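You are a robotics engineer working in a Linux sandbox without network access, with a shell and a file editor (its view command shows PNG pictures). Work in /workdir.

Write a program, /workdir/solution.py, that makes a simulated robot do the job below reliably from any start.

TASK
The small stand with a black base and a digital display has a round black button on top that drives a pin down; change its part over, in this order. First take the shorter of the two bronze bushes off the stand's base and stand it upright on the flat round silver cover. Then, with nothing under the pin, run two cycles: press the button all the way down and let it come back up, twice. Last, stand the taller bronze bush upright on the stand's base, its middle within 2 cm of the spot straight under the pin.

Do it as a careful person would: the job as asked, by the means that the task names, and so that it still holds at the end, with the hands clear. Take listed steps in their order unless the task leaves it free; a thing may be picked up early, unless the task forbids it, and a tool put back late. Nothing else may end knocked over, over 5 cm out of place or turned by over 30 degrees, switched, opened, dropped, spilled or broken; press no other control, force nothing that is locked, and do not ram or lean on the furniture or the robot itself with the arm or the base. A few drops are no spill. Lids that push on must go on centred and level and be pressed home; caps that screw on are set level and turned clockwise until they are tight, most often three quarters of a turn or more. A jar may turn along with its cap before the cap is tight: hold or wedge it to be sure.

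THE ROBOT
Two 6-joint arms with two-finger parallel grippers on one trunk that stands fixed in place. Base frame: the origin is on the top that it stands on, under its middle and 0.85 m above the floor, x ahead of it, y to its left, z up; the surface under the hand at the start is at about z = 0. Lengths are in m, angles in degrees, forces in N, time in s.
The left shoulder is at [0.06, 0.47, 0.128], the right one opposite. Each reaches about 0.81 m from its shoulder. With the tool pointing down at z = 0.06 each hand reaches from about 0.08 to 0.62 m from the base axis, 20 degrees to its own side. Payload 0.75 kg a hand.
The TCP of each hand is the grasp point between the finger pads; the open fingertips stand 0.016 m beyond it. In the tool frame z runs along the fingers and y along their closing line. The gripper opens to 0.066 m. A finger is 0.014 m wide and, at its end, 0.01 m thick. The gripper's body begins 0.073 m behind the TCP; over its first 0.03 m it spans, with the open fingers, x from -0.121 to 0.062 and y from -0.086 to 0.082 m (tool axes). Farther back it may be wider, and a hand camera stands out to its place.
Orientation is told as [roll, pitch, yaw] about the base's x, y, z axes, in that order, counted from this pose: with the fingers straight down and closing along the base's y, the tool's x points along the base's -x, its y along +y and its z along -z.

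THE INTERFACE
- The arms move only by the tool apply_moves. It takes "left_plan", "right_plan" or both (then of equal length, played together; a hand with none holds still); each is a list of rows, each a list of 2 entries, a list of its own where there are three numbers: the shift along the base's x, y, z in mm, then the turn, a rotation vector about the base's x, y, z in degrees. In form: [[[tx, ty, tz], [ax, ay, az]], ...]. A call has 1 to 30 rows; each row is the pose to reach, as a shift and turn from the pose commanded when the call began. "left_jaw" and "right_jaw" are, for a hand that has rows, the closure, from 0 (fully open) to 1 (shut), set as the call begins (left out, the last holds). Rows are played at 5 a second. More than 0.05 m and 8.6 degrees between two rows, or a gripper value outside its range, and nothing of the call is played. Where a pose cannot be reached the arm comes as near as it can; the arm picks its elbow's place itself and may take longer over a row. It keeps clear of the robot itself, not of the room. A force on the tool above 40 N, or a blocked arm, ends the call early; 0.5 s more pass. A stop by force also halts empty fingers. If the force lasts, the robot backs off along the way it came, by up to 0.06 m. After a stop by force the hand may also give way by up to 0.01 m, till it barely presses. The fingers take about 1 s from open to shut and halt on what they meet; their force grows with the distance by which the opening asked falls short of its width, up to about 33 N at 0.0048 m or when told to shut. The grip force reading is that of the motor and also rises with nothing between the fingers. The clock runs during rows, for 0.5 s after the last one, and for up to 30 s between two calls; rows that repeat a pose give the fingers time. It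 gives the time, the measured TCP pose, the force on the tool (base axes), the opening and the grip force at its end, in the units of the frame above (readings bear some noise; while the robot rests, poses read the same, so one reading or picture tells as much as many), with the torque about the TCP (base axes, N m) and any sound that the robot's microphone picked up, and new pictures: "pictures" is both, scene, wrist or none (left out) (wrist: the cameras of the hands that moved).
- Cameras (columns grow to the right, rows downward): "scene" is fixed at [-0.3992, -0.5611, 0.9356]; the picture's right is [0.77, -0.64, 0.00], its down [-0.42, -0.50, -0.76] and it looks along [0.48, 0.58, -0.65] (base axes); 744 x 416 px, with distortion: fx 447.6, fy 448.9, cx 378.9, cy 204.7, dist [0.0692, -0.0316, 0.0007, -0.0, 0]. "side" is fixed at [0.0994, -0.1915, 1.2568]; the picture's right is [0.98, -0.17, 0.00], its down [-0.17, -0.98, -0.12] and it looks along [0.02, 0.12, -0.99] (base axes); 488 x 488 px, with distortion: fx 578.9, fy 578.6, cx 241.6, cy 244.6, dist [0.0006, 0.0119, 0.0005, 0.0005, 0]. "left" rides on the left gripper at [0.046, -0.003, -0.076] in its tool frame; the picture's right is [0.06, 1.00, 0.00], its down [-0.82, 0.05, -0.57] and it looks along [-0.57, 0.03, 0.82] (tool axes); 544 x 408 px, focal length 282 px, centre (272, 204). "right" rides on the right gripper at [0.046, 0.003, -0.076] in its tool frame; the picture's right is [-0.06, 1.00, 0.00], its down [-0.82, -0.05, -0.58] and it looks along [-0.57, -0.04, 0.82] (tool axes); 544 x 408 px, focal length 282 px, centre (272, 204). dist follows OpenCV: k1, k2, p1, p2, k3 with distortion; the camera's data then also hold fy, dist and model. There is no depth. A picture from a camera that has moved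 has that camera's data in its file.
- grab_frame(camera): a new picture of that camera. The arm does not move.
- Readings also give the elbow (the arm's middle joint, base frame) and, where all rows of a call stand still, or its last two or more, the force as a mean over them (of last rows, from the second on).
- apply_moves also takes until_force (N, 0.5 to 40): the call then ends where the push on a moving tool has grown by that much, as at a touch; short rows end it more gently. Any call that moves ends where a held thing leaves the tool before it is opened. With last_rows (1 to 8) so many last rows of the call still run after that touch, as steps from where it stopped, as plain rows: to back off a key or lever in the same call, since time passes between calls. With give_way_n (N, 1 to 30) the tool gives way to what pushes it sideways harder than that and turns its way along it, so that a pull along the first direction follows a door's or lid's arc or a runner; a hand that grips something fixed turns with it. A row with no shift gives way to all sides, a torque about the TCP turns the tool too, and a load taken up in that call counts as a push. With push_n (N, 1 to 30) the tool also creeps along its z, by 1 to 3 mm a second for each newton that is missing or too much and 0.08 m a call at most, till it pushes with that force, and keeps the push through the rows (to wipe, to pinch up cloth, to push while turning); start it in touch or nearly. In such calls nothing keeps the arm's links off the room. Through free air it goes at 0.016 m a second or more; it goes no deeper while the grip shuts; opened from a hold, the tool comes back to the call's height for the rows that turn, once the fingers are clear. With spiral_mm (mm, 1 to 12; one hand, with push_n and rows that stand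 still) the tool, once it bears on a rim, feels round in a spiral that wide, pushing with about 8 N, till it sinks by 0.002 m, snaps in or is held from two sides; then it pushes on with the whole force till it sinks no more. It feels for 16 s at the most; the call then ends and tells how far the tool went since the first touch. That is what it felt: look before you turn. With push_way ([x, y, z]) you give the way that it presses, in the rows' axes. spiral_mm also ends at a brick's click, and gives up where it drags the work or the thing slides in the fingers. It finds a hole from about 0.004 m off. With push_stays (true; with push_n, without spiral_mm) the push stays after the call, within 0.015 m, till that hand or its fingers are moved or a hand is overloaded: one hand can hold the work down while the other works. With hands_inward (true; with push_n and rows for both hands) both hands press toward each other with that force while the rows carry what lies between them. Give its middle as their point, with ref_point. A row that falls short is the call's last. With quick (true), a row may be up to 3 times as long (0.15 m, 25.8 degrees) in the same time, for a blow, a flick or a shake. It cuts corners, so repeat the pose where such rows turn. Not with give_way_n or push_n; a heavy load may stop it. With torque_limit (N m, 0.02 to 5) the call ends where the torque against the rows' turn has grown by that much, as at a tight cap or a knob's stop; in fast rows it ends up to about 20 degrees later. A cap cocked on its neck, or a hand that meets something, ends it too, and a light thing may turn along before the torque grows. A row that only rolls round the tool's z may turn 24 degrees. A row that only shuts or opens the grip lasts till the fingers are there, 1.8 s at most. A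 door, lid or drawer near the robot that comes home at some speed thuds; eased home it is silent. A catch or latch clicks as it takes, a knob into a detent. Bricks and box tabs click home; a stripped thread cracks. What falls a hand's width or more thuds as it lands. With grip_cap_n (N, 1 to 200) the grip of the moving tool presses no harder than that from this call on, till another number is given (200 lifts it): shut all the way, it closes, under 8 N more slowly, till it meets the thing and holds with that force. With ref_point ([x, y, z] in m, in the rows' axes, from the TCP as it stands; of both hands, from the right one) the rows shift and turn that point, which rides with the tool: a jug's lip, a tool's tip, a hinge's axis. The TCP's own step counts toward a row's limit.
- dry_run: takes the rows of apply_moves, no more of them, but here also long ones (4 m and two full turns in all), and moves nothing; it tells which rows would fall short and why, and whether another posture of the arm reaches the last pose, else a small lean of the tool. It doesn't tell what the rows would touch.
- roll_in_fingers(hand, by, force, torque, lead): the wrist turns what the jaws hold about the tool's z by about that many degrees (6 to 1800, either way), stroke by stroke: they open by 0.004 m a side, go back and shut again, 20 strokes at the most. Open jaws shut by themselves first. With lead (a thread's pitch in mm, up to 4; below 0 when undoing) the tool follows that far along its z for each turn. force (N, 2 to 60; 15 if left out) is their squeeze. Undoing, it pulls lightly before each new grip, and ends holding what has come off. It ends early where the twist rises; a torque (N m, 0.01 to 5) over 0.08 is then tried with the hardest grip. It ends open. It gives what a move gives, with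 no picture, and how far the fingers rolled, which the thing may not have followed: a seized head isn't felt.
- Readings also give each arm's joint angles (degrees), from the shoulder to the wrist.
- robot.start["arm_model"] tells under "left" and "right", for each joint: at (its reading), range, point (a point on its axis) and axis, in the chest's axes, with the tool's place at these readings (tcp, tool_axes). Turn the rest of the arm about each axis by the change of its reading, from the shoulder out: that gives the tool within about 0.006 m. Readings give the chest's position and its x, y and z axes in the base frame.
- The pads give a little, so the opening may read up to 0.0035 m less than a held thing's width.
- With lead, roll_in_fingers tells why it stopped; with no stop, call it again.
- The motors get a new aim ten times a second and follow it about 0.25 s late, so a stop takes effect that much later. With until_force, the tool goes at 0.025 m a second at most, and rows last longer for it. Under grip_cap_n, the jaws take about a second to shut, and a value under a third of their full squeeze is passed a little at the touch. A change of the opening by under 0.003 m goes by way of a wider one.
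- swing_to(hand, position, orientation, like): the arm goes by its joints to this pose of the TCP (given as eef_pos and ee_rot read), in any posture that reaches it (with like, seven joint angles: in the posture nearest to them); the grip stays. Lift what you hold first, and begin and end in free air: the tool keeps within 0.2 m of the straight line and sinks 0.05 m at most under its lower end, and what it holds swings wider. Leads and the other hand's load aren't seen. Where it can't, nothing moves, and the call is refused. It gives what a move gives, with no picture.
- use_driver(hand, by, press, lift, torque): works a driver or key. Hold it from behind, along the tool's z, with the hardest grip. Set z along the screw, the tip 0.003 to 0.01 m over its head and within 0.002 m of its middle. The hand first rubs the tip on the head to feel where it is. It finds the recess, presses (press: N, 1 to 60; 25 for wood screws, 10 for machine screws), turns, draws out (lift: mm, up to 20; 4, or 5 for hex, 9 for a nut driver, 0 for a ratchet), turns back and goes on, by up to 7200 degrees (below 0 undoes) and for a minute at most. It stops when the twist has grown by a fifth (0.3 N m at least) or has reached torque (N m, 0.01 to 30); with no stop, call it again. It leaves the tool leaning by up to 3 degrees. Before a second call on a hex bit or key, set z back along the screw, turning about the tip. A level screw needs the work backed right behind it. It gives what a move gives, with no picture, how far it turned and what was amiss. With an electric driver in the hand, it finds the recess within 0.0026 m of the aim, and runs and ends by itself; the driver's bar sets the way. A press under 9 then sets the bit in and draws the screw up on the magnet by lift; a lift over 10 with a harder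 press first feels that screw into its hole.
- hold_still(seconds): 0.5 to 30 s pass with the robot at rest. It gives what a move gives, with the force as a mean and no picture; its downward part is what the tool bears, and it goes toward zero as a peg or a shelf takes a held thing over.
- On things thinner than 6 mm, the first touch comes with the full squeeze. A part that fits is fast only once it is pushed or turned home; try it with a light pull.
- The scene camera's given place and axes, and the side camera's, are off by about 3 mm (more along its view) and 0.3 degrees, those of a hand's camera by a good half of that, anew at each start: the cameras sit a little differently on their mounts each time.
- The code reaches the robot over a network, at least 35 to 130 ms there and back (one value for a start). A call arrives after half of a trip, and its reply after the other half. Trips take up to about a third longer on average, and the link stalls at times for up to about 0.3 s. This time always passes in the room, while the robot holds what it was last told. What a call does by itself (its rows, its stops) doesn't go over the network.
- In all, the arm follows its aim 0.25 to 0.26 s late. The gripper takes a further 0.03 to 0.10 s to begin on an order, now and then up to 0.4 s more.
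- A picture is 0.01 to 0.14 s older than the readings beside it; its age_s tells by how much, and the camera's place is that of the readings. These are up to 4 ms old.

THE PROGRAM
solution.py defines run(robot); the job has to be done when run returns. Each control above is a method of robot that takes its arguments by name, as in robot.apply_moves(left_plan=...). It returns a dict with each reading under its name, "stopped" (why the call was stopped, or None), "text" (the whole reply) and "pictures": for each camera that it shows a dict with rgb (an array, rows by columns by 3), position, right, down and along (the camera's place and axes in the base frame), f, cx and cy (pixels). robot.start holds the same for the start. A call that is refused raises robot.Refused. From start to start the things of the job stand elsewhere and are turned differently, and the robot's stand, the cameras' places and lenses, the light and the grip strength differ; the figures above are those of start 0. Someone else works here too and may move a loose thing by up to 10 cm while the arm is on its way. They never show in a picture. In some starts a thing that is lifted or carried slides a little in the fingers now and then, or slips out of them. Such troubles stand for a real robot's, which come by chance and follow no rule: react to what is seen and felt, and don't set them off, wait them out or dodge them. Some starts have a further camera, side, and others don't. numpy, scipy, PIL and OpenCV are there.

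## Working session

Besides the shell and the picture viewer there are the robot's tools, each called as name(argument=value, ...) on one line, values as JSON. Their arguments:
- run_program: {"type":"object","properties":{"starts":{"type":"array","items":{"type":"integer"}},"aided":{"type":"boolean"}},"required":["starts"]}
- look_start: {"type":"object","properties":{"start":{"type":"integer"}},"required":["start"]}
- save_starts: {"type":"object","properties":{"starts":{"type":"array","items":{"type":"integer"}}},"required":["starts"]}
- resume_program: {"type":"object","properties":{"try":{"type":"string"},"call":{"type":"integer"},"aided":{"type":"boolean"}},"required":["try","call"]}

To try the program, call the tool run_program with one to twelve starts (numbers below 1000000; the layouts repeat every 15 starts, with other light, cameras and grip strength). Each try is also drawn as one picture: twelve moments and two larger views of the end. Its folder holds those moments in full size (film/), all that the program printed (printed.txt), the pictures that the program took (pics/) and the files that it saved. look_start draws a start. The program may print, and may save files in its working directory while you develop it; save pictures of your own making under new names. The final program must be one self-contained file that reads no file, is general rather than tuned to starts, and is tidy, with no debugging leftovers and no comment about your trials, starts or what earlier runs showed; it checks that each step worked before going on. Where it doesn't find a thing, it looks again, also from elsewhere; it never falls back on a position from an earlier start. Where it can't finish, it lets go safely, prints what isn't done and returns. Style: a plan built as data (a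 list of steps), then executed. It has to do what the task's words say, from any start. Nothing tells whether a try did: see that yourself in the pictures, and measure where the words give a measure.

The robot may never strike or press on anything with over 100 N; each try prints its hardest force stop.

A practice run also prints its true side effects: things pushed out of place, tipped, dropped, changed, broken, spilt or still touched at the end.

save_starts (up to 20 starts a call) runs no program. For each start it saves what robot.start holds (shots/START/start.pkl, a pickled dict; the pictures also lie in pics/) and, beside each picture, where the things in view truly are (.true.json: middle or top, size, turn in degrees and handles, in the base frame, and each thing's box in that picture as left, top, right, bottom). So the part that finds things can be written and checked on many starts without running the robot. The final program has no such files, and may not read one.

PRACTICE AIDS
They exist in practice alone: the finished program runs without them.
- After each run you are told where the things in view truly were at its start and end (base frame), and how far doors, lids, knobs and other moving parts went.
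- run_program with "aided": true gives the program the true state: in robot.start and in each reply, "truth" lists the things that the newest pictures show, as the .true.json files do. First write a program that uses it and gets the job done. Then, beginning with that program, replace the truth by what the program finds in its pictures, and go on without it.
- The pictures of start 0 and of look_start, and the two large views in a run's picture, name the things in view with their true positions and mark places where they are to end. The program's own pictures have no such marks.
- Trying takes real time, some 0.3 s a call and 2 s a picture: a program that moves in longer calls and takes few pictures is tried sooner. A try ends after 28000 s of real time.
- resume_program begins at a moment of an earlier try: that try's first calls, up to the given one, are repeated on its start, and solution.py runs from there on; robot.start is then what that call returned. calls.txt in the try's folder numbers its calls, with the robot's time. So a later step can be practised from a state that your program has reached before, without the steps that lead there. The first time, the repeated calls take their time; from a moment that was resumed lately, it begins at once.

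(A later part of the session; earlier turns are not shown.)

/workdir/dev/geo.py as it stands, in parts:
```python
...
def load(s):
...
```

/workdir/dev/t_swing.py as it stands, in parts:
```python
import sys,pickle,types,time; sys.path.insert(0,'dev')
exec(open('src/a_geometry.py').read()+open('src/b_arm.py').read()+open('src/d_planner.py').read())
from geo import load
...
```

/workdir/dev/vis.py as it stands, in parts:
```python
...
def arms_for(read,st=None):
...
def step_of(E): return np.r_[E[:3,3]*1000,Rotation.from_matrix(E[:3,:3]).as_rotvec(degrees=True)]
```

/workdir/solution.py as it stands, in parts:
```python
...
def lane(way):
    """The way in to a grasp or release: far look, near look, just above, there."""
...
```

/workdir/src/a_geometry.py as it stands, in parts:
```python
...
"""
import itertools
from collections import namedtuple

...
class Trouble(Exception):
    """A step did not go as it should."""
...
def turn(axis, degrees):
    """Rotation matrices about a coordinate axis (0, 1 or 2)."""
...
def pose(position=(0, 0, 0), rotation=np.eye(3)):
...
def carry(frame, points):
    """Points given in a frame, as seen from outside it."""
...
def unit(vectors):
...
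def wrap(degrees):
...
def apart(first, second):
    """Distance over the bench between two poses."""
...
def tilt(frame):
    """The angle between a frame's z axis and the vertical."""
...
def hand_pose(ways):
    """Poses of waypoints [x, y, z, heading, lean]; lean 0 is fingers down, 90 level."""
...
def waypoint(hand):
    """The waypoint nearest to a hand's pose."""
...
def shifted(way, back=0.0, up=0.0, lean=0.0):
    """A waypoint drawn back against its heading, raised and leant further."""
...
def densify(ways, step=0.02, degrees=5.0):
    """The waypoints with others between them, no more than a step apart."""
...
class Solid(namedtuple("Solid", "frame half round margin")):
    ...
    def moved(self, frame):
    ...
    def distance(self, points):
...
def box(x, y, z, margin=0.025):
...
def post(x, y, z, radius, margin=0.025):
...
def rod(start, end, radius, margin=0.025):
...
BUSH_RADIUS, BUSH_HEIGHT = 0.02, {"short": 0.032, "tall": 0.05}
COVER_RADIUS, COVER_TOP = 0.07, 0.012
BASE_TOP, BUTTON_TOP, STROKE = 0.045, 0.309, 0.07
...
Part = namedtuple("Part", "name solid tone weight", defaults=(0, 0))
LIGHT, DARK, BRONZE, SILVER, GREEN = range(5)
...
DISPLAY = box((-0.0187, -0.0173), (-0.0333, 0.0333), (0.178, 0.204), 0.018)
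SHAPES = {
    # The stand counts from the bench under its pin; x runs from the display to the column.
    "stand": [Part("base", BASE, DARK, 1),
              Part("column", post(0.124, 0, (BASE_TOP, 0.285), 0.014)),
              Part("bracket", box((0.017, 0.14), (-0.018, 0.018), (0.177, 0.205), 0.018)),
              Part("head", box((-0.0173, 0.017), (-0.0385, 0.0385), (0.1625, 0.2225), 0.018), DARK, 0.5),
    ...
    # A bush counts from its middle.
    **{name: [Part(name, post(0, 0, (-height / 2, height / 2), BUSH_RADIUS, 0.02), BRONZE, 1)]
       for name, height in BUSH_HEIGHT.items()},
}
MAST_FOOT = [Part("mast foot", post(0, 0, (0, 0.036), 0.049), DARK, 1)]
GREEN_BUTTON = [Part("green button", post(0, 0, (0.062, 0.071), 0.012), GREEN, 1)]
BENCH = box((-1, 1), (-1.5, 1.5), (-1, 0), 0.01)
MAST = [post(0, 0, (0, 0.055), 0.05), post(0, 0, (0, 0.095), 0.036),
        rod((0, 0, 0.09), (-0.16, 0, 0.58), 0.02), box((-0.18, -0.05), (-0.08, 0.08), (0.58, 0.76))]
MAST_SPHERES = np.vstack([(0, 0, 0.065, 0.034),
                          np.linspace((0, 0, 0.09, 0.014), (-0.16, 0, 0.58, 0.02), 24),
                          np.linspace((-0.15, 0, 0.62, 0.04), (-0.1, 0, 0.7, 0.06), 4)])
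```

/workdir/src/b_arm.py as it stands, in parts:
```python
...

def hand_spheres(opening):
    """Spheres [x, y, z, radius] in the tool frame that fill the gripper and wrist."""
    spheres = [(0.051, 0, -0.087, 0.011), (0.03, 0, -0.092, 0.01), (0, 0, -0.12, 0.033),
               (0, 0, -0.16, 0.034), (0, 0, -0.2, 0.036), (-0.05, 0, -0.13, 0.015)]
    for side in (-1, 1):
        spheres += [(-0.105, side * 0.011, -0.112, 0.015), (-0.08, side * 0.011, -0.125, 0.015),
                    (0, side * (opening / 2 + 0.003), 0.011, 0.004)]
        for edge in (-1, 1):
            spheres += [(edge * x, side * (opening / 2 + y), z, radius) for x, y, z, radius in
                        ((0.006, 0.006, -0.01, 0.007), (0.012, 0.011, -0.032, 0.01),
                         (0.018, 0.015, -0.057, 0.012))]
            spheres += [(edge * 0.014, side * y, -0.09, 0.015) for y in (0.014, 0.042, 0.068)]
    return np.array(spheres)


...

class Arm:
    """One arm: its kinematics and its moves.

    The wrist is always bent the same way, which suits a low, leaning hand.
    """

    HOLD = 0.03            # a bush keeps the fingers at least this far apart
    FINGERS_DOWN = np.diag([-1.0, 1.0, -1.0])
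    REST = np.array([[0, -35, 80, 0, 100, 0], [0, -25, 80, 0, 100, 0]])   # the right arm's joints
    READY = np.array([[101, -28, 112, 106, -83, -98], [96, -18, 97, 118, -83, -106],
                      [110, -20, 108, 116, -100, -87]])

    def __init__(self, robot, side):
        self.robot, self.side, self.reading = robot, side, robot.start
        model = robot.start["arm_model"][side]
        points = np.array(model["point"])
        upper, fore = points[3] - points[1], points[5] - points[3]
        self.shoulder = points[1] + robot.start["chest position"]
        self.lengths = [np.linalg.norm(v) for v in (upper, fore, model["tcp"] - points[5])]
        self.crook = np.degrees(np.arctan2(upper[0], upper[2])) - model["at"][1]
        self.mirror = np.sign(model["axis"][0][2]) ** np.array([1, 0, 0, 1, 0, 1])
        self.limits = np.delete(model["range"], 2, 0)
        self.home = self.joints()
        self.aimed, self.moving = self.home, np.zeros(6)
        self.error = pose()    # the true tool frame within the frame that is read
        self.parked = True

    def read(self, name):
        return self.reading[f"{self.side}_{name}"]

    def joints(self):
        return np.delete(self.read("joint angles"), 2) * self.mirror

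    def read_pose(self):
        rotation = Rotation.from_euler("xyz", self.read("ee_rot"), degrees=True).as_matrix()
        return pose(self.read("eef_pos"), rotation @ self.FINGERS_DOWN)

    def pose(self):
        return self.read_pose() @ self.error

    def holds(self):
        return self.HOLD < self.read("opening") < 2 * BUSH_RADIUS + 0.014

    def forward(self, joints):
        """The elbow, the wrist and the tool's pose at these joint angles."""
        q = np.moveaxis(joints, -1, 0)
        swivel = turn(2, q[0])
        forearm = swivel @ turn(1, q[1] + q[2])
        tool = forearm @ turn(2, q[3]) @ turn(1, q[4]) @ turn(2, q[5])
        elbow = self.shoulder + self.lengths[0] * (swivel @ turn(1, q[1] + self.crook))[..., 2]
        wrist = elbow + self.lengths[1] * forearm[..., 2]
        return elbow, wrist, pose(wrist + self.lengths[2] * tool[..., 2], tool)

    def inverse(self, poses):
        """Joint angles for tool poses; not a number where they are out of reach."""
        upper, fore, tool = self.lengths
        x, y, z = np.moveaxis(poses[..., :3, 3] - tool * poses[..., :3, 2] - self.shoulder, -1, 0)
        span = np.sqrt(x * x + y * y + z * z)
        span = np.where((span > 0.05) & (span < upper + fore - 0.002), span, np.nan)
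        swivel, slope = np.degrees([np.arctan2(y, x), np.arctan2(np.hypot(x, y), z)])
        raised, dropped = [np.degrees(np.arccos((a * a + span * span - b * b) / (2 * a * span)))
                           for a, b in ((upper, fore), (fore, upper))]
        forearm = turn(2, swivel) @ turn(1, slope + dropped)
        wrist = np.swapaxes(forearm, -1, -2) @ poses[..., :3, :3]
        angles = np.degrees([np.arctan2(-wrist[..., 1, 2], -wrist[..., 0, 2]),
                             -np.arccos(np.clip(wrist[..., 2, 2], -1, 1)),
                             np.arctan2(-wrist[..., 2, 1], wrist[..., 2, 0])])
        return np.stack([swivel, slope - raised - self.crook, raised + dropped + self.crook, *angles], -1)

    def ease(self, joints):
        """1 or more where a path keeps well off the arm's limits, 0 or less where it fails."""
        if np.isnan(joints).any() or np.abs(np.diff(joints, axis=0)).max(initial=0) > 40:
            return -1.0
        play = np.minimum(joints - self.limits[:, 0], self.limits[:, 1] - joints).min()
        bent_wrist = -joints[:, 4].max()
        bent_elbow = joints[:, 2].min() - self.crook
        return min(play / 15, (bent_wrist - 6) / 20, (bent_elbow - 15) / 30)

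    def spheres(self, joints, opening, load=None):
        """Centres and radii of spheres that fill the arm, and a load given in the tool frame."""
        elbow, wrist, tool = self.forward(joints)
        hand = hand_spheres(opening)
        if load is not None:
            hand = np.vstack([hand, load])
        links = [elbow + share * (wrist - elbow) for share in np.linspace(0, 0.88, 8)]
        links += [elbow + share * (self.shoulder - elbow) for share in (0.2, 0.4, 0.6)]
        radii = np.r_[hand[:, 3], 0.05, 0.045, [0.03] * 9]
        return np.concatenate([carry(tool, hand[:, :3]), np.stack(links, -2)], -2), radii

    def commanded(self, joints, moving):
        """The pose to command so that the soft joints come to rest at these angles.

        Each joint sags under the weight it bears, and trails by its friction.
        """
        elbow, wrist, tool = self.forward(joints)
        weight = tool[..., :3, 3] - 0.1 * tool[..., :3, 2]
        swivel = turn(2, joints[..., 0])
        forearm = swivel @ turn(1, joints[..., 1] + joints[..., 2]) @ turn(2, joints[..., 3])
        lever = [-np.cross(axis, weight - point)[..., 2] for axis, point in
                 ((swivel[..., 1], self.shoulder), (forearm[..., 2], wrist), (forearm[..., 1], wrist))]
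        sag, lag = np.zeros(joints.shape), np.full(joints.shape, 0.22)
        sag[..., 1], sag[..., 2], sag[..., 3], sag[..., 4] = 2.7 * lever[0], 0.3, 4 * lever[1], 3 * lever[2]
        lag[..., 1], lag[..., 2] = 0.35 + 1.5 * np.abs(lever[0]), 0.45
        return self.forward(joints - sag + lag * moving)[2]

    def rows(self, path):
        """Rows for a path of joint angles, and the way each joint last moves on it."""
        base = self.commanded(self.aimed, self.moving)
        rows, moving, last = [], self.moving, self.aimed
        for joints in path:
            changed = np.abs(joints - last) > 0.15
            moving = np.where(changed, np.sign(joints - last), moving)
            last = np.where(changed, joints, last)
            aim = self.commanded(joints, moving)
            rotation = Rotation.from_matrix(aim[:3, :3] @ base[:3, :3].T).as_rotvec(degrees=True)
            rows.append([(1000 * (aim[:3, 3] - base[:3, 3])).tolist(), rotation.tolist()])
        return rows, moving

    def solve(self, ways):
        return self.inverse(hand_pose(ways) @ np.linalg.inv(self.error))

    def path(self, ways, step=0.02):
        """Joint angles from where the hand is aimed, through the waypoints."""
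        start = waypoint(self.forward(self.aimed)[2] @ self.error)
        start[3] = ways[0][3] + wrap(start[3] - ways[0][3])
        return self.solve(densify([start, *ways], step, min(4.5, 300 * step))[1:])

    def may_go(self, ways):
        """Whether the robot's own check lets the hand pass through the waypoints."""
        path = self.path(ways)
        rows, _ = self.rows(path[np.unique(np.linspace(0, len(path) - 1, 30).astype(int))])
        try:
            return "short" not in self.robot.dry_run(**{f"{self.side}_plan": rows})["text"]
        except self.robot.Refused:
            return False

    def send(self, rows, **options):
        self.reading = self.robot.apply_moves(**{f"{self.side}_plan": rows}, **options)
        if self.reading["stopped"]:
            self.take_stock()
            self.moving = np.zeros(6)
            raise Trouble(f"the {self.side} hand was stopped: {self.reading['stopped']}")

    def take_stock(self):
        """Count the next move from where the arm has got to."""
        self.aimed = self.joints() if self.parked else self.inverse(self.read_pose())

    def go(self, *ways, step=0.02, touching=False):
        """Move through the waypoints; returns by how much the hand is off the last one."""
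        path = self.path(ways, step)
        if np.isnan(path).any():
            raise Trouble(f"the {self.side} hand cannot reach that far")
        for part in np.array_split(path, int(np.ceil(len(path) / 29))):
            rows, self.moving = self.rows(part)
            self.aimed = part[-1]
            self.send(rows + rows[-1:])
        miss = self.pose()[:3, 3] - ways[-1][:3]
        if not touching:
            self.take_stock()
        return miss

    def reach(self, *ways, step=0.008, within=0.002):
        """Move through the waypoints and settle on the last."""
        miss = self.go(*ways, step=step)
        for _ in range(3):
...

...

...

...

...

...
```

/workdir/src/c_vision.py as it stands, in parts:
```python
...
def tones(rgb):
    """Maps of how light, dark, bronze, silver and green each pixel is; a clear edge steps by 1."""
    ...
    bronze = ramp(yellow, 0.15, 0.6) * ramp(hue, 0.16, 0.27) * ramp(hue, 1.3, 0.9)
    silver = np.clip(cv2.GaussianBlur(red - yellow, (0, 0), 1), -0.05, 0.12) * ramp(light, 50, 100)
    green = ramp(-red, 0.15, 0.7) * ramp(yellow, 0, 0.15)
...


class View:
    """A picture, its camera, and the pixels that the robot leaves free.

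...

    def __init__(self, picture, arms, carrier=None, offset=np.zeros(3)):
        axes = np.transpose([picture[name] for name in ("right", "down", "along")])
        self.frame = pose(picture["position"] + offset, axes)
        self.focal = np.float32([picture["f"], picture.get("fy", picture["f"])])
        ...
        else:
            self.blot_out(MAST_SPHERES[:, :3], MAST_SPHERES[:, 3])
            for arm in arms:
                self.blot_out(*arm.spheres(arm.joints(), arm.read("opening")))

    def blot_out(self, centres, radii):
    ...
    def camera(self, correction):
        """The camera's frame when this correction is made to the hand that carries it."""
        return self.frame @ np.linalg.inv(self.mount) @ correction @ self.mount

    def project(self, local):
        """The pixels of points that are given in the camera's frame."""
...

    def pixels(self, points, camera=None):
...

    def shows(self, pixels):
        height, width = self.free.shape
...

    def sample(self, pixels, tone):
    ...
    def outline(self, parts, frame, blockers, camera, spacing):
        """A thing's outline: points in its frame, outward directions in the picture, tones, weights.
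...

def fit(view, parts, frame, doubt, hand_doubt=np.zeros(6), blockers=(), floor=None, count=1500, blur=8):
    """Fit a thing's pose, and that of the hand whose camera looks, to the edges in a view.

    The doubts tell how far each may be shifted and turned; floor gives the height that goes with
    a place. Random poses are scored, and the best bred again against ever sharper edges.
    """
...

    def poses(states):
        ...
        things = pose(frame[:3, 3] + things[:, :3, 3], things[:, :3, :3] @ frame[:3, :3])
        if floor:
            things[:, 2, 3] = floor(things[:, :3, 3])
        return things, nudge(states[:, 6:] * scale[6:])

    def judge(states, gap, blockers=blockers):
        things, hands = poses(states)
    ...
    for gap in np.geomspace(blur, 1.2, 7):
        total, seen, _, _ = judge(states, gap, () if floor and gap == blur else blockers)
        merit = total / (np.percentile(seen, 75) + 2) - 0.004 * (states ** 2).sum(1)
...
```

View /tmp/m.png

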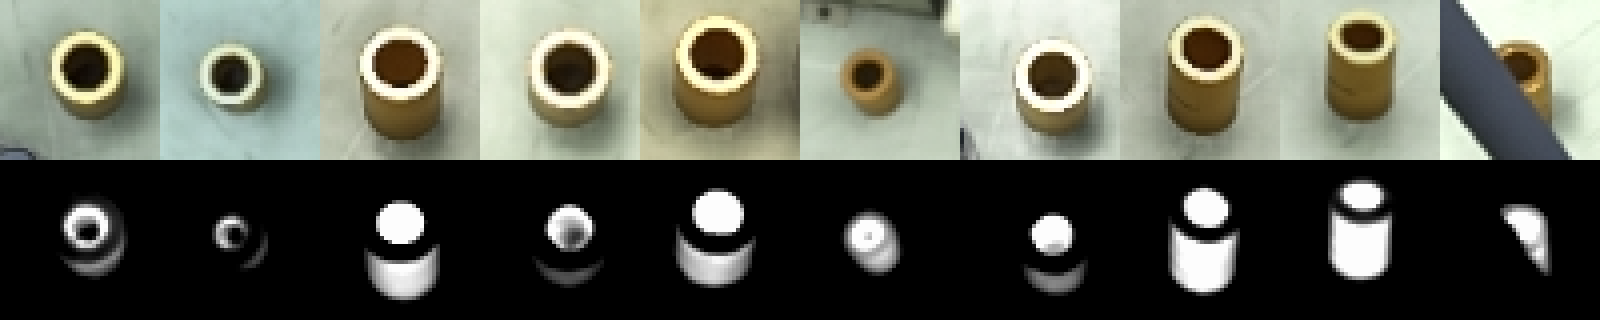

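```bash
cd /workdir; python3 - <<'E'
s=open('src/c_vision.py').read()
s=s.replace('''    silver = np.clip''','''    bronze = cv2.morphologyEx(bronze, cv2.MORPH_CLOSE, np.ones((5, 5)))      # across the rim's glare
    silver = np.clip''')
s=s.replace('carrier=None, offset=np.zeros(3)):','carrier=None):').replace('pose(picture["position"] + offset, axes)','pose(picture["position"], axes)')
s=s.replace(', blockers=(), floor=None, count',', blockers=(), count').replace('''    The doubts tell how far each may be shifted and turned; floor gives the height that goes with
    a place. Random poses are scored, and the best bred again against ever sharper edges.''','''    The doubts tell how far each may be shifted and turned. Random poses are scored, and the
    best of them bred again against ever sharper edges.''')
s=s.replace('''        if floor:
            things[:, 2, 3] = floor(things[:, :3, 3])
''','').replace('def judge(states, gap, blockers=blockers):','def judge(states, gap):').replace('judge(states, gap, () if floor and gap == blur else blockers)','judge(states, gap)')
s=s.replace('''    def shows(self''','''    def bronze_rays(self):
        """The directions in which the camera sees patches of bronze."""
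        mask = (self.tones[BRONZE] > 1) * self.free
        _, _, stats, centres = cv2.connectedComponentsWithStats(mask)
        rays = []
        for centre in centres[1:][stats[1:, cv2.CC_STAT_AREA] >= 15]:
            flat = cv2.undistortPoints((centre - self.centre)[None, None] / self.focal, np.eye(3), self.distortion)
            rays.append(self.frame[:3, :3] @ np.r_[flat.ravel(), 1])
        return rays

    def shows(self''')
open('src/c_vision.py','w').write(s)
s=open('src/a_geometry.py').read()
s=s.replace('''    **{name: [Part(name, post(0, 0, (-height / 2, height / 2), BUSH_RADIUS, 0.02), BRONZE, 1)]
''','''    **{name: [Part(name, post(0, 0, (-height / 2, height / 2), BUSH_RADIUS, 0.02), BRONZE, 1),
              Part("bore", post(0, 0, (height / 2, height / 2), 0.013, 0.02), DARK, 0.7)]
''')
open('src/a_geometry.py','w').write(s)
E
cat > dev/t_mast.py <<'E'
exec(open('dev/vis.py').read())
D=[]
for s in range(24):
  for c in('scene','side'):
    st,T=load(s); A=arms_for(st,st); v=View(st['pictures'][c],A); v.free[:]=1
    C=T['bearing cover']['centre']; parts=[SHAPES['cover'][0]._replace(solid=SHAPES['cover'][0].solid.moved(pose((*C[:2],0))))]+[p._replace(solid=p.solid.moved(pose((*T['gauge table']['top'][:2],0))),weight=p.weight*.3) for p in SHAPES['stand']]
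    F=fit(v,parts,pose(),np.zeros(6),[.003,.003,.005,.3,.3,.3],count=500,blur=4); v.frame=v.camera(F.correction); D.append(v)
p=dict(r=.049,h=.036,a=.033,z0=.037,z1=.046,r2=.028,z2=.07)
def parts(p):
    g=types.SimpleNamespace(**p)
    return [Part('',post(0,0,(0,g.h),g.r),DARK,1),Part('',box((-g.a,g.a),(-g.a,g.a),(g.z0,g.z1)),DARK,1),Part('',post(0,0,(g.z1,g.z2),g.r2)),Part('',MAST[2]._replace(half=MAST[2].half*[.75,.75,1]))]
def sc(p):
    S=parts(p); r=[]
    for v in D:
        pts,out,tone,w,_=v.outline(S,pose(),[],v.frame,3); px=v.pixels(pts)
        r.append((w*np.tanh(.6*(v.sample(px-1.2*out,tone)-v.sample(px+1.2*out,tone)))).sum()/w.sum())
    return np.mean(r)
for it in range(4):
    for k in('r','h','a','z0','z1'):
        c=[p[k]+d for d in(0,-.003,-.001,.001,.003)]; s=[sc({**p,k:x}) for x in c]; p[k]=c[int(np.argmax(s))]
    print(round(sc(p),3),{k:round(x,4) for k,x in p.items()})
for v in D:
    F=fit(v,parts(p),pose(),[.01,.01,0,0,0,0],count=300,blur=3); print('%.2f %3.0f %3.0f |'%(F.score,*F.frame[:2,3]*1000),end='')
E
python3 dev/t_mast.py
```

```text
36.355 {'r': 0.052, 'h': 0.033, 'a': 0.036, 'z0': 0.04, 'z1': 0.049, 'r2': 0.028, 'z2': 0.07}
37.844 {'r': 0.053, 'h': 0.032, 'a': 0.036, 'z0': 0.041, 'z1': 0.052, 'r2': 0.028, 'z2': 0.07}
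38.692 {'r': 0.053, 'h': 0.032, 'a': 0.036, 'z0': 0.044, 'z1': 0.055, 'r2': 0.028, 'z2': 0.07}
39.139 {'r': 0.053, 'h': 0.033, 'a': 0.036, 'z0': 0.043, 'z1': 0.058, 'r2': 0.028, 'z2': 0.07}
0.74  -2   2 |0.66   1   1 |0.75   0   3 |0.79   1   1 |0.82  -1   3 |0.57   1  -0 |0.83  -2   1 |0.69   1   1 |0.65   1   3 |0.70   0   3 |0.84   0   4 |0.67   2   0 |0.82  -1  -2 |0.75   1   1 |0.84   1   2 |0.72   0   1 |0.68   1   1 |0.73   1  -1 |0.80  -0   2 |0.58   1   1 |0.83  -1   2 |0.60   1   0 |0.77  -2   3 |0.65   1  -1 |0.79  -1  -0 |0.76   1  -0 |0.77  -2  -0 |0.64   2  -1 |0.79  -0   2 |0.73   2  -1 |0.78   0   2 |0.77  -0   1 |0.85  -2   2 |0.72   1   1 |0.82  -3   1 |0.56   1   1 |0.83   1   4 |0.64   1   0 |0.81   0   1 |0.66   1   1 |0.77  -3   2 |0.56  -1   1 |0.84  -0   2 |0.65  -0   0 |0.78  -2   2 |0.67  -0   1 |0.77  -0   2 |0.65  -0  -1 |
```

```bash
cd /workdir; python3 - <<'E'
s=open('src/a_geometry.py').read()
i=s.index('MAST_FOOT =')
s=s[:i]+'''GREEN_BUTTON = [Part("green button", post(0, 0, (0.062, 0.071), 0.012), GREEN, 1)]
BENCH = box((-1, 1), (-1.5, 1.5), (-1, 0), 0.01)
# The robot's own camera mast stands at the origin, and so tells how a camera truly sits.
MAST = [Part("foot", post(0, 0, (0, 0.033), 0.053, 0.02), DARK, 1),
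        Part("plate", box((-0.036, 0.036), (-0.036, 0.036), (0.043, 0.058), 0.02), DARK, 1),
        Part("collar", post(0, 0, (0.058, 0.085), 0.03)),
        Part("pole", rod((0, 0, 0.09), (-0.16, 0, 0.58), 0.017)),
        Part("camera", box((-0.18, -0.05), (-0.08, 0.08), (0.58, 0.76)))]
'''
open('src/a_geometry.py','w').write(s)

s=open('src/c_vision.py').read()
s=s.replace('''            self.blot_out(MAST_SPHERES[:, :3], MAST_SPHERES[:, 3])
            for arm in arms:
''','''            for arm in arms:
''')
s=s.replace('''    def project(self, local):''','''    def correct(self, correction):
        self.frame = self.camera(correction)
        if self.carrier:
            self.carrier.error = self.carrier.error @ correction

    def project(self, local):''')
s=s.replace('''    """A picture, its camera, and the pixels that the robot leaves free.''','''    """A picture, its camera, and the pixels that the arms leave free.''')
s=s.replace('''        """The camera's frame when this correction is made to the hand that carries it."""''','''        """The camera's frame after a correction to it, or to the hand that carries it."""''')
open('src/c_vision.py','w').write(s)

s=open('src/b_arm.py').read()
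i=s.index('class Arm:')
s=s[:i]+'''class Arm:
    """One arm: its kinematics and its moves."""

    FINGERS_DOWN = np.diag([-1.0, 1.0, -1.0])
    # Postures, as joint angles of the right arm. The wrist bends one way at rest and the
    # other way when it is ready for low work.
    REST = np.array([[0, -35, 80, 0, 100, 0], [0, -25, 80, 0, 100, 0]])
    READY = np.array([[101, -28, 112, 106, -83, -98], [96, -18, 97, 118, -83, -106],
                      [110, -20, 108, 116, -100, -87]])
    LOOKOUTS = np.array([[85, -22, 88, 0, 120, 0], [55, -28, 88, 0, 118, 0]])

    def __init__(self, robot, side):
        self.robot, self.side, self.reading = robot, side, robot.start
        model = robot.start["arm_model"][side]
        points = np.array(model["point"])
        upper, fore = points[3] - points[1], points[5] - points[3]
        self.shoulder = points[1] + robot.start["chest position"]
        self.lengths = [np.linalg.norm(v) for v in (upper, fore, model["tcp"] - points[5])]
        self.crook = np.degrees(np.arctan2(upper[0], upper[2])) - model["at"][1]
        self.mirror = np.sign(model["axis"][0][2]) ** np.array([1, 0, 0, 1, 0, 1])
        self.limits = np.delete(model["range"], 2, 0)
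        self.aimed, self.moving = self.joints(), np.zeros(6)
        self.bend, self.parked = 1, True
        self.error, self.calibrated = pose(), False    # the true tool frame within the one that is read

    def read(self, name):
        return self.reading[f"{self.side}_{name}"]

    def joints(self):
        return np.delete(self.read("joint angles"), 2) * self.mirror

    def read_pose(self):
        rotation = Rotation.from_euler("xyz", self.read("ee_rot"), degrees=True).as_matrix()
        return pose(self.read("eef_pos"), rotation @ self.FINGERS_DOWN)

    def pose(self):
        return self.read_pose() @ self.error

    def holds(self):
        return abs(self.read("opening") - 2 * BUSH_RADIUS) < 0.012

    def imagined(self, bend):
        """This arm for planning, as it would begin with its wrist bent this way."""
        if bend == self.bend and not self.parked:
            return self
        arm = copy.copy(self)
        arm.bend, arm.error = bend, pose()
        arm.aimed = arm.hub()
        return arm

    def hub(self):
        """The high posture at which work with the wrist bent this way begins and ends."""
        return (self.REST if self.bend > 0 else self.READY)[0] * self.mirror

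    def way(self):
        return waypoint(self.forward(self.aimed)[2] @ self.error)

    def forward(self, joints):
        """The elbow, the wrist and the tool's pose at these joint angles."""
        q = np.moveaxis(joints, -1, 0)
        swivel = turn(2, q[0])
        forearm = swivel @ turn(1, q[1] + q[2])
        tool = forearm @ turn(2, q[3]) @ turn(1, q[4]) @ turn(2, q[5])
        elbow = self.shoulder + self.lengths[0] * (swivel @ turn(1, q[1] + self.crook))[..., 2]
        wrist = elbow + self.lengths[1] * forearm[..., 2]
        return elbow, wrist, pose(wrist + self.lengths[2] * tool[..., 2], tool)

    def inverse(self, poses):
        """Joint angles for tool poses; not a number where they are out of reach."""
        upper, fore, tool = self.lengths
        x, y, z = np.moveaxis(poses[..., :3, 3] - tool * poses[..., :3, 2] - self.shoulder, -1, 0)
        span = np.sqrt(x * x + y * y + z * z)
        span = np.where((span > 0.05) & (span < upper + fore - 0.002), span, np.nan)
        swivel, slope = np.degrees([np.arctan2(y, x), np.arctan2(np.hypot(x, y), z)])
        raised, dropped = [np.degrees(np.arccos((a * a + span * span - b * b) / (2 * a * span)))
                           for a, b in ((upper, fore), (fore, upper))]
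        forearm = turn(2, swivel) @ turn(1, slope + dropped)
        wrist = self.bend * np.swapaxes(forearm, -1, -2) @ poses[..., :3, :3]
        angles = np.degrees([np.arctan2(wrist[..., 1, 2], wrist[..., 0, 2]),
                             self.bend * np.arccos(np.clip(self.bend * wrist[..., 2, 2], -1, 1)),
                             np.arctan2(wrist[..., 2, 1], -wrist[..., 2, 0])])
        return np.stack([swivel, slope - raised - self.crook, raised + dropped + self.crook, *angles], -1)

    def solve(self, ways):
        return self.inverse(hand_pose(ways) @ np.linalg.inv(self.error))

    def ease(self, joints):
        """1 or more where a path keeps well off the arm's limits, 0 or less where it fails."""
        if np.isnan(joints).any() or np.abs(np.diff(joints, axis=0)).max(initial=0) > 40:
            return -1.0
        play = np.minimum(joints - self.limits[:, 0], self.limits[:, 1] - joints).min()
        bent_wrist = np.abs(joints[:, 4]).min()
        bent_elbow = joints[:, 2].min() - self.crook
        return min(play / 15, (bent_wrist - 6) / 20, (bent_elbow - 15) / 30)

    def spheres(self, joints, opening, load=None):
        """Centres and radii of spheres that fill the arm, and a load given in the tool frame."""
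        elbow, wrist, tool = self.forward(joints)
        hand = hand_spheres(opening) if load is None else np.vstack([hand_spheres(opening), load])
        links = [elbow + share * (wrist - elbow) for share in np.linspace(0, 0.88, 8)]
        links += [elbow + share * (self.shoulder - elbow) for share in (0.2, 0.4, 0.6)]
        radii = np.r_[hand[:, 3], 0.05, 0.045, [0.03] * 9]
        return np.concatenate([carry(tool @ self.error, hand[:, :3]), np.stack(links, -2)], -2), radii

    def commanded(self, joints, moving):
        """The pose to command so that the soft joints come to rest at these angles.

        Each joint sags under the weight it bears, and trails by its friction.
        """
        elbow, wrist, tool = self.forward(joints)
        weight = tool[:3, 3] - 0.1 * tool[:3, 2]
        swivel = turn(2, joints[0])
        forearm = swivel @ turn(1, joints[1] + joints[2]) @ turn(2, joints[3])
        lever = [-np.cross(axis, weight - point)[2] for axis, point in
                 ((swivel[:, 1], self.shoulder), (forearm[:, 2], wrist), (forearm[:, 1], wrist))]
        sag = np.array([0, 2.7 * lever[0], 0.3, 4 * lever[1], 3 * lever[2], 0])
        lag = np.array([0.22, 0.35 + 1.5 * abs(lever[0]), 0.45, 0.22, 0.22, 0.22])
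        return self.forward(joints - sag + lag * moving)[2]

    def row(self, joints, moving):
        base, aim = self.commanded(self.aimed, self.moving), self.commanded(joints, moving)
        rotation = Rotation.from_matrix(aim[:3, :3] @ base[:3, :3].T).as_rotvec(degrees=True)
        return [(1000 * (aim[:3, 3] - base[:3, 3])).tolist(), rotation.tolist()]

    def rows(self, path):
        """Rows for a path of joint angles, and the way each joint last moves on it."""
        rows, moving, last = [], self.moving, self.aimed
        for joints in path:
            changed = np.abs(joints - last) > 0.15
            moving = np.where(changed, np.sign(joints - last), moving)
            last = np.where(changed, joints, last)
            rows.append(self.row(joints, moving))
        return rows, moving

    def path(self, ways, step=0.02):
        """Joint angles from where the hand is aimed, through the waypoints."""
        start = self.way()
        start[3] = ways[0][3] + wrap(start[3] - ways[0][3])
        path = self.solve(densify([start, *ways], step, min(4.5, 300 * step)))
        if np.isnan(path).any() or np.abs(path[0] - self.aimed).max() > 60:
            raise Trouble(f"the {self.side} hand cannot reach that far")
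        levelling = np.linspace(self.aimed, path[0], int(np.abs(path[0] - self.aimed).max() / 2) + 1)
        return np.vstack([levelling[1:], path[1:]])

    def may_go(self, ways):
        """Whether the robot's own check lets the hand pass through the waypoints."""
        try:
            path = self.path(ways)
            rows, _ = self.rows(path[np.unique(np.linspace(0, len(path) - 1, 30).astype(int))])
            return "short" not in self.robot.dry_run(**{f"{self.side}_plan": rows})["text"]
        except (Trouble, self.robot.Refused):
            return False

    def send(self, rows, **options):
        self.reading = self.robot.apply_moves(**{f"{self.side}_plan": rows}, **options)
        if self.reading["stopped"]:
            self.take_stock()
            self.moving = np.zeros(6)
            raise Trouble(f"the {self.side} hand was {self.reading['stopped']}")

    def take_stock(self):
        """Count the next move from where the arm has got to."""
        self.aimed = self.inverse(self.read_pose())

    def go(self, *ways, step=0.02, touching=False):
        """Move through the waypoints; returns by how much the hand is off the last one."""
        path = self.path(ways, step)
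        for part in np.array_split(path, int(np.ceil(len(path) / 29))):
            rows, self.moving = self.rows(part)
            self.aimed = part[-1]
            self.send(rows + rows[-1:])
        miss = self.pose()[:3, 3] - ways[-1][:3]
        if not touching:
            self.take_stock()
        return miss

    def reach(self, *ways, step=0.008, within=0.0025):
        """Move through the waypoints and settle on the last."""
        miss = np.linalg.norm(self.go(*ways, step=step))
        for _ in range(2):
            if within < miss < 0.012:
                miss = np.linalg.norm(self.go(ways[-1], step=step))
        if miss >= 0.012:
            raise Trouble(f"the {self.side} hand fell {miss:.3f} m short")

    def lower(self, way, firmness):
        """Go down until something bears the hand; returns how far above the waypoint that is.

        The hand is borne once it trails its aim by the firmness more than it did on the way.
        """
        lags = []
        for depth in np.arange(-0.004, 0.024, 0.003):
            lags.append(self.go(shifted(way, 0, -depth), step=0.008, touching=True)[2])
            if lags[-1] - min(lags) > firmness:
                break
        there = self.inverse(self.read_pose())
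        easing = self.row(there, self.moving)
        self.aimed = there
        self.send([easing])
        return lags[-1] - depth

    def grip(self, closure):
        self.send([[[0, 0, 0], [0, 0, 0]]] * 7, **{f"{self.side}_jaw": closure})

    def swing(self, postures):
        """Go by the joints to the first of these postures that the robot accepts."""
        for joints in postures * self.mirror:
            aim = self.forward(joints)[2]
            angles = Rotation.from_matrix(aim[:3, :3] @ self.FINGERS_DOWN).as_euler("xyz", degrees=True)
            try:
                self.reading = self.robot.swing_to(
                    hand=self.side, position=aim[:3, 3].tolist(), orientation=angles.tolist(),
                    like=np.insert(joints * self.mirror, 2, 0).tolist())
            except self.robot.Refused:
                continue
            self.bend, self.moving = int(np.sign(self.joints()[4])), np.sign(joints - self.aimed)
            self.error, self.calibrated = pose(), False
            self.take_stock()
            if not self.reading["stopped"] and np.abs(self.joints() - joints).max() < 10:
                return
        raise Trouble(f"the {self.side} arm did not finish its swing")
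'''
s=s.replace("def hand_spheres(opening):","@functools.lru_cache\ndef hand_spheres(opening):")
open('src/b_arm.py','w').write(s)
s=open('src/a_geometry.py').read()
s=s.replace("import itertools\n","import copy\nimport functools\nimport itertools\n")
open('src/a_geometry.py','w').write(s)
E
cat > src/c_world.py <<'E'


# --------------------------------------------------------------------- world

FIXED_CAMERA_DOUBT = np.array([0.003, 0.003, 0.005, 0.3, 0.3, 0.3])
UNKNOWN_HAND, MOVED_HAND, STEADY_HAND = (np.repeat(doubt, 3) for doubt in
                                         ((0.008, 3.0), (0.005, 1.8), (0.003, 0.8)))
EXACT = np.zeros(6)
CLEAR = {"stand": 0.45, "cover": 0.4, "short": 0.4, "tall": 0.4}    # least scores of a sighting


def level_doubt(shift, spin=0.0):
    return np.array([shift, shift, 0, 0, 0, spin])


class World:
    """Where the things of the job are, as far as the cameras have told."""

    def __init__(self):
        self.places = {}
        self.lost = set(SHAPES)
        self.neighbours = []

    def solids(self, without=()):
        """All that an arm has to keep clear of."""
        things = [part.solid.moved(frame) for name, frame in self.places.items()
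                  for part in SHAPES[name] if name not in without and part.name not in (*without, "bore")]
        return [part.solid for part in MAST] + things

    def support(self, point):
        """The height of the surface under a point."""
        for name, height in (("stand", BASE_TOP), ("cover", COVER_TOP)):
            if name in self.places:
                if SHAPES[name][0].solid.moved(self.places[name]).distance(np.r_[point[:2], 0.005]) < 0:
                    return height
        return 0.0

    def rested(self, name, point, axis=None):
        """The pose of a bush at rest under a point: upright, or lying with its axis at this heading."""
        if axis is None:
            return pose([*point[:2], self.support(point) + BUSH_HEIGHT[name] / 2])
        return pose([*point[:2], self.support(point) + BUSH_RADIUS], turn(2, axis) @ turn(1, 90))

    def guesses(self, name, view):
        """Where a bush would stand if it were one of the bronze patches of a view."""
        eye, found = view.frame[:3, 3], []
        others = [self.places[other][:3, 3] for other in BUSH_HEIGHT
                  if other != name and other in self.places and other not in self.lost]
        for ray in unit(np.reshape(view.bronze_rays(), (-1, 3))):
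            if ray[2] < -0.1 and all(np.linalg.norm(np.cross(ray, other - eye)) > 0.033 for other in others):
                for level in (0.0, COVER_TOP, BASE_TOP):
                    point = eye + ray * (level + BUSH_HEIGHT[name] / 2 - eye[2]) / ray[2]
                    if self.support(point) == level and -0.15 < point[0] < 0.65 and abs(point[1]) < 0.55:
                        found.append(self.rested(name, point))
        if name not in self.places:      # at first the shorter bush is the one on the stand
            found = [frame for frame in found if (frame[2, 3] > BASE_TOP) == (name == "short")]
        return found

    def search(self, name, view, blockers):
        """Fits of a thing anywhere in a view."""
        if name in BUSH_HEIGHT:
            return [fit(view, SHAPES[name], guess, level_doubt(0.008), EXACT, blockers, 150, 3)
                    for guess in self.guesses(name, view)]
        middle, doubt = ((0.35, [0.06, 0.2, 0, 0, 0, 12]) if name == "stand" else (0.12, [0.11, 0.22, 0, 0, 0, 0]))
        wide = fit(view, SHAPES[name], pose((middle, 0, 0)), doubt, count=4000)
        return [fit(view, SHAPES[name], wide.frame, level_doubt(0.004, doubt[5] / 8), EXACT, blockers, 300, 3)]

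    def locate(self, name, views):
        """Look for a thing where it was, then anywhere. Out of sight, it is taken to have stayed."""
        def clear(fits):
            return [f for f in fits if f.score >= CLEAR[name] and f.seen >= 0.3]

        blockers, fits = self.solids([name, *self.lost]), []
        if name not in self.lost:
            fits = [fit(view, SHAPES[name], self.places[name], level_doubt(0.004), EXACT, blockers, 100, 3)
                    for view in views]
            if any(f.score >= 0.75 * CLEAR[name] and f.seen >= 0.3 for f in fits):
                return
        hidden = fits and max(f.seen for f in fits) < 0.7
        if hidden and name == "stand":
            return
        found = clear(f for view in views for f in self.search(name, view, blockers))
        if name in self.places:
            found = [f for f in found if apart(f.frame, self.places[name]) < (0.15 if hidden else 0.6)]
        if found:
            best = max(found, key=lambda f: f.score * f.seen ** 0.5)
            self.places[name] = best.frame.copy()
            self.places[name][:2, 3] = np.mean([f.frame[:2, 3] for f in found if apart(f.frame, best.frame) < 0.015], 0)
            self.lost.discard(name)
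        elif not hidden:
            self.lost.add(name)

    def note_neighbours(self, views):
        """Keep out of the strips beside the stand, where the bench's other gear is.

        The green button of the control box tells how near that is; without it, it is taken to
        touch the stand.
        """
        x, y = self.places["stand"][:2, 3]
        fits = [fit(view, GREEN_BUTTON, pose((x - 0.125, y + 0.25, 0)), [0.02, 0.1, 0, 0, 0, 0], count=3000, blur=3)
                for view in views]
        edge = min([f.frame[1, 3] - 0.036 for f in fits if f.score > 0.6], default=y + 0.08)
        edge = max(edge, y + 0.078)
        self.neighbours = [box((x - 0.15, 1), (edge, 1), (0, 0.078)), box((x + 0.12, 1), (edge, 1), (0, 0.11)),
                           box((x - 0.09, 1), (edge + 0.125, 1), (0, 0.21)),
                           box((x - 0.15, 1), (-1, y - 0.2), (0, 0.062))]
E
cat > src/d_planner.py <<'E'


# ------------------------------------------------------------------ planning

# The first lean passes under the stand's head, yet keeps the hand's camera off the bench.
LEANS = (63, 55, 45, 30, 10, -35)
PRESS_LEAN = 50
GRIP_HEIGHT = {"short": 0.021, "tall": 0.031}    # of the TCP over the bush's foot
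FINGERTIP = np.array([0.006, 0, 0.016])          # the edge of the shut fingers that presses
OPEN, LIFT = 0.066, 0.009


def open_lane(way):
    """The way in with open fingers: a far look, a near look, there."""
    along = np.r_[hand_pose(way)[:3, 2], 0, 0]
    return [shifted(way - 0.115 * along, lean=-10 * (way[4] > 40)), way - 0.06 * along, way]


def loaded_lane(way):
    """The way in with a bush: a far look, a near look, just above."""
    share = np.sin(np.radians(way[4])) / np.sin(np.radians(LEANS[0]))
    return [shifted(way, 0.11 * share, 0.11 - 0.078 * abs(share)),
            shifted(way, 0.055 * share, 0.055 - 0.038 * abs(share)), shifted(way, 0, LIFT)]


def press_lane(stand, heading):
    """The way in to the button: a look, behind and above, just above, pressed home."""
    way = np.r_[stand[:2, 3], BUTTON_TOP, heading, PRESS_LEAN]
    way[:3] -= hand_pose(way)[:3, :3] @ FINGERTIP
    return [shifted(way, 0.11, -0.055), shifted(way, 0.06, 0.02), shifted(way, 0, 0.02),
            shifted(way, 0, -STROKE)]


def planned_hold(name, lean):
    """The pose in the tool frame of a bush that is upright at this lean."""
    height = max(GRIP_HEIGHT[name], 0.011 + FINGERTIP[2] * np.cos(np.radians(lean)))
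    return np.linalg.inv(hand_pose([0, 0, height - BUSH_HEIGHT[name] / 2, 0, lean]))


def holding_way(frame, hold, heading, lean):
    """The waypoint at which a bush, so held, has its middle at that of the frame."""
    way = np.r_[frame[:3, 3], heading, lean]
    way[:3] -= hand_pose(way)[:3, :3] @ hold[:3, 3]
    return way


def grasp_ways(frame, hold, lean):
    """The ways to hold a bush in this pose so that it is upright once the hand has this lean."""
    if tilt(frame) < 45:
        return [holding_way(frame, hold, heading, lean) for heading in range(-180, 180, 10)]
    axis = np.degrees(np.arctan2(frame[1, 2], frame[0, 2]))
    return [holding_way(frame, hold, wrap(axis + end), lean - np.copysign(90, lean)) for end in (0, 180)]


def load_spheres(name, hold):
    """Spheres along the rims of a held bush."""
    ring = (BUSH_RADIUS - 0.004) * turn(2, np.arange(0, 360, 45))[..., 0]
    rims = np.vstack([ring + [0, 0, end * (BUSH_HEIGHT[name] / 2 - 0.007)] for end in (-1, 1)])
    return np.c_[carry(hold, rims), np.full(len(rims), 0.003)]


def clearance(arm, ways, solids, load=None):
    """The least share of its margin that a path leaves to any solid or joint limit, up to 1."""
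    joints = arm.solve(densify(ways))
    least = min(arm.ease(joints), 1.0)
    if least > 0:
        centres, radii = arm.spheres(joints, OPEN if load is None else 2 * BUSH_RADIUS, load)
        least = min(least, *((s.distance(centres) - radii).min() / s.margin for s in solids))
    return least


def routes(arm, start, end, solids, load=None):
    """Passable routes between two waypoints: roomy and direct ones first, then tight ones."""
    wanted = 0.9 * min(clearance(arm, [way], solids, load) for way in (start, end))
    random, tight = np.random.default_rng(0), []
    for boldness in np.linspace(0, 1, 240):
        change = wrap(end[3] - start[3])
        if abs(change) > 90 and random.random() < min(boldness * 4, 0.5):
            change -= np.copysign(360, change)
        goal = np.r_[end[:3], start[3] + change, end[4]]
        shares = np.sort(random.random(2))[:, None] * [1, 1, 1, 1, 1]
        strays = random.normal(size=(2, 5)) * [0.1, 0.1, 0.16, 50, 25 * (load is None)] * boldness ** 0.5
        strays[:, 2] = np.abs(strays[:, 2])
        ways = [*(start + shares * (goal - start) + strays), goal]
        room = clearance(arm, [start, *ways], solids, load)
        if room >= max(wanted, 0.05):
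            yield ways
        elif room >= 0.5:
            tight.append((room, ways))
    yield from (ways for _, ways in sorted(tight, key=lambda entry: -entry[0]))


Grip = namedtuple("Grip", "arm lean")
Site = namedtuple("Site", "merit room way")
Leg = namedtuple("Leg", "merit grip pick put target")


class Planner:
    """Chooses the arm, the lean and the headings with which to move one bush."""

    def __init__(self, name, solids, failures):
        self.name, self.solids, self.failures, self.known = name, solids, failures, {}

    def room(self, arm, way, hold):
        room = clearance(arm, open_lane(way), self.solids)
        return room if room <= 0 else min(
            room, clearance(arm, loaded_lane(way), self.solids, load_spheres(self.name, hold)))

    def sites(self, grip, frame):
        """The ways in which a grip can take or leave the bush at a pose, best first."""
        key = (id(grip.arm), grip.lean, frame.tobytes())
        if key not in self.known:
            hold, found = planned_hold(self.name, grip.lean), []
            for way in grasp_ways(frame, hold, grip.lean):
                room = self.room(grip.arm, way, hold)
                if room > 0:
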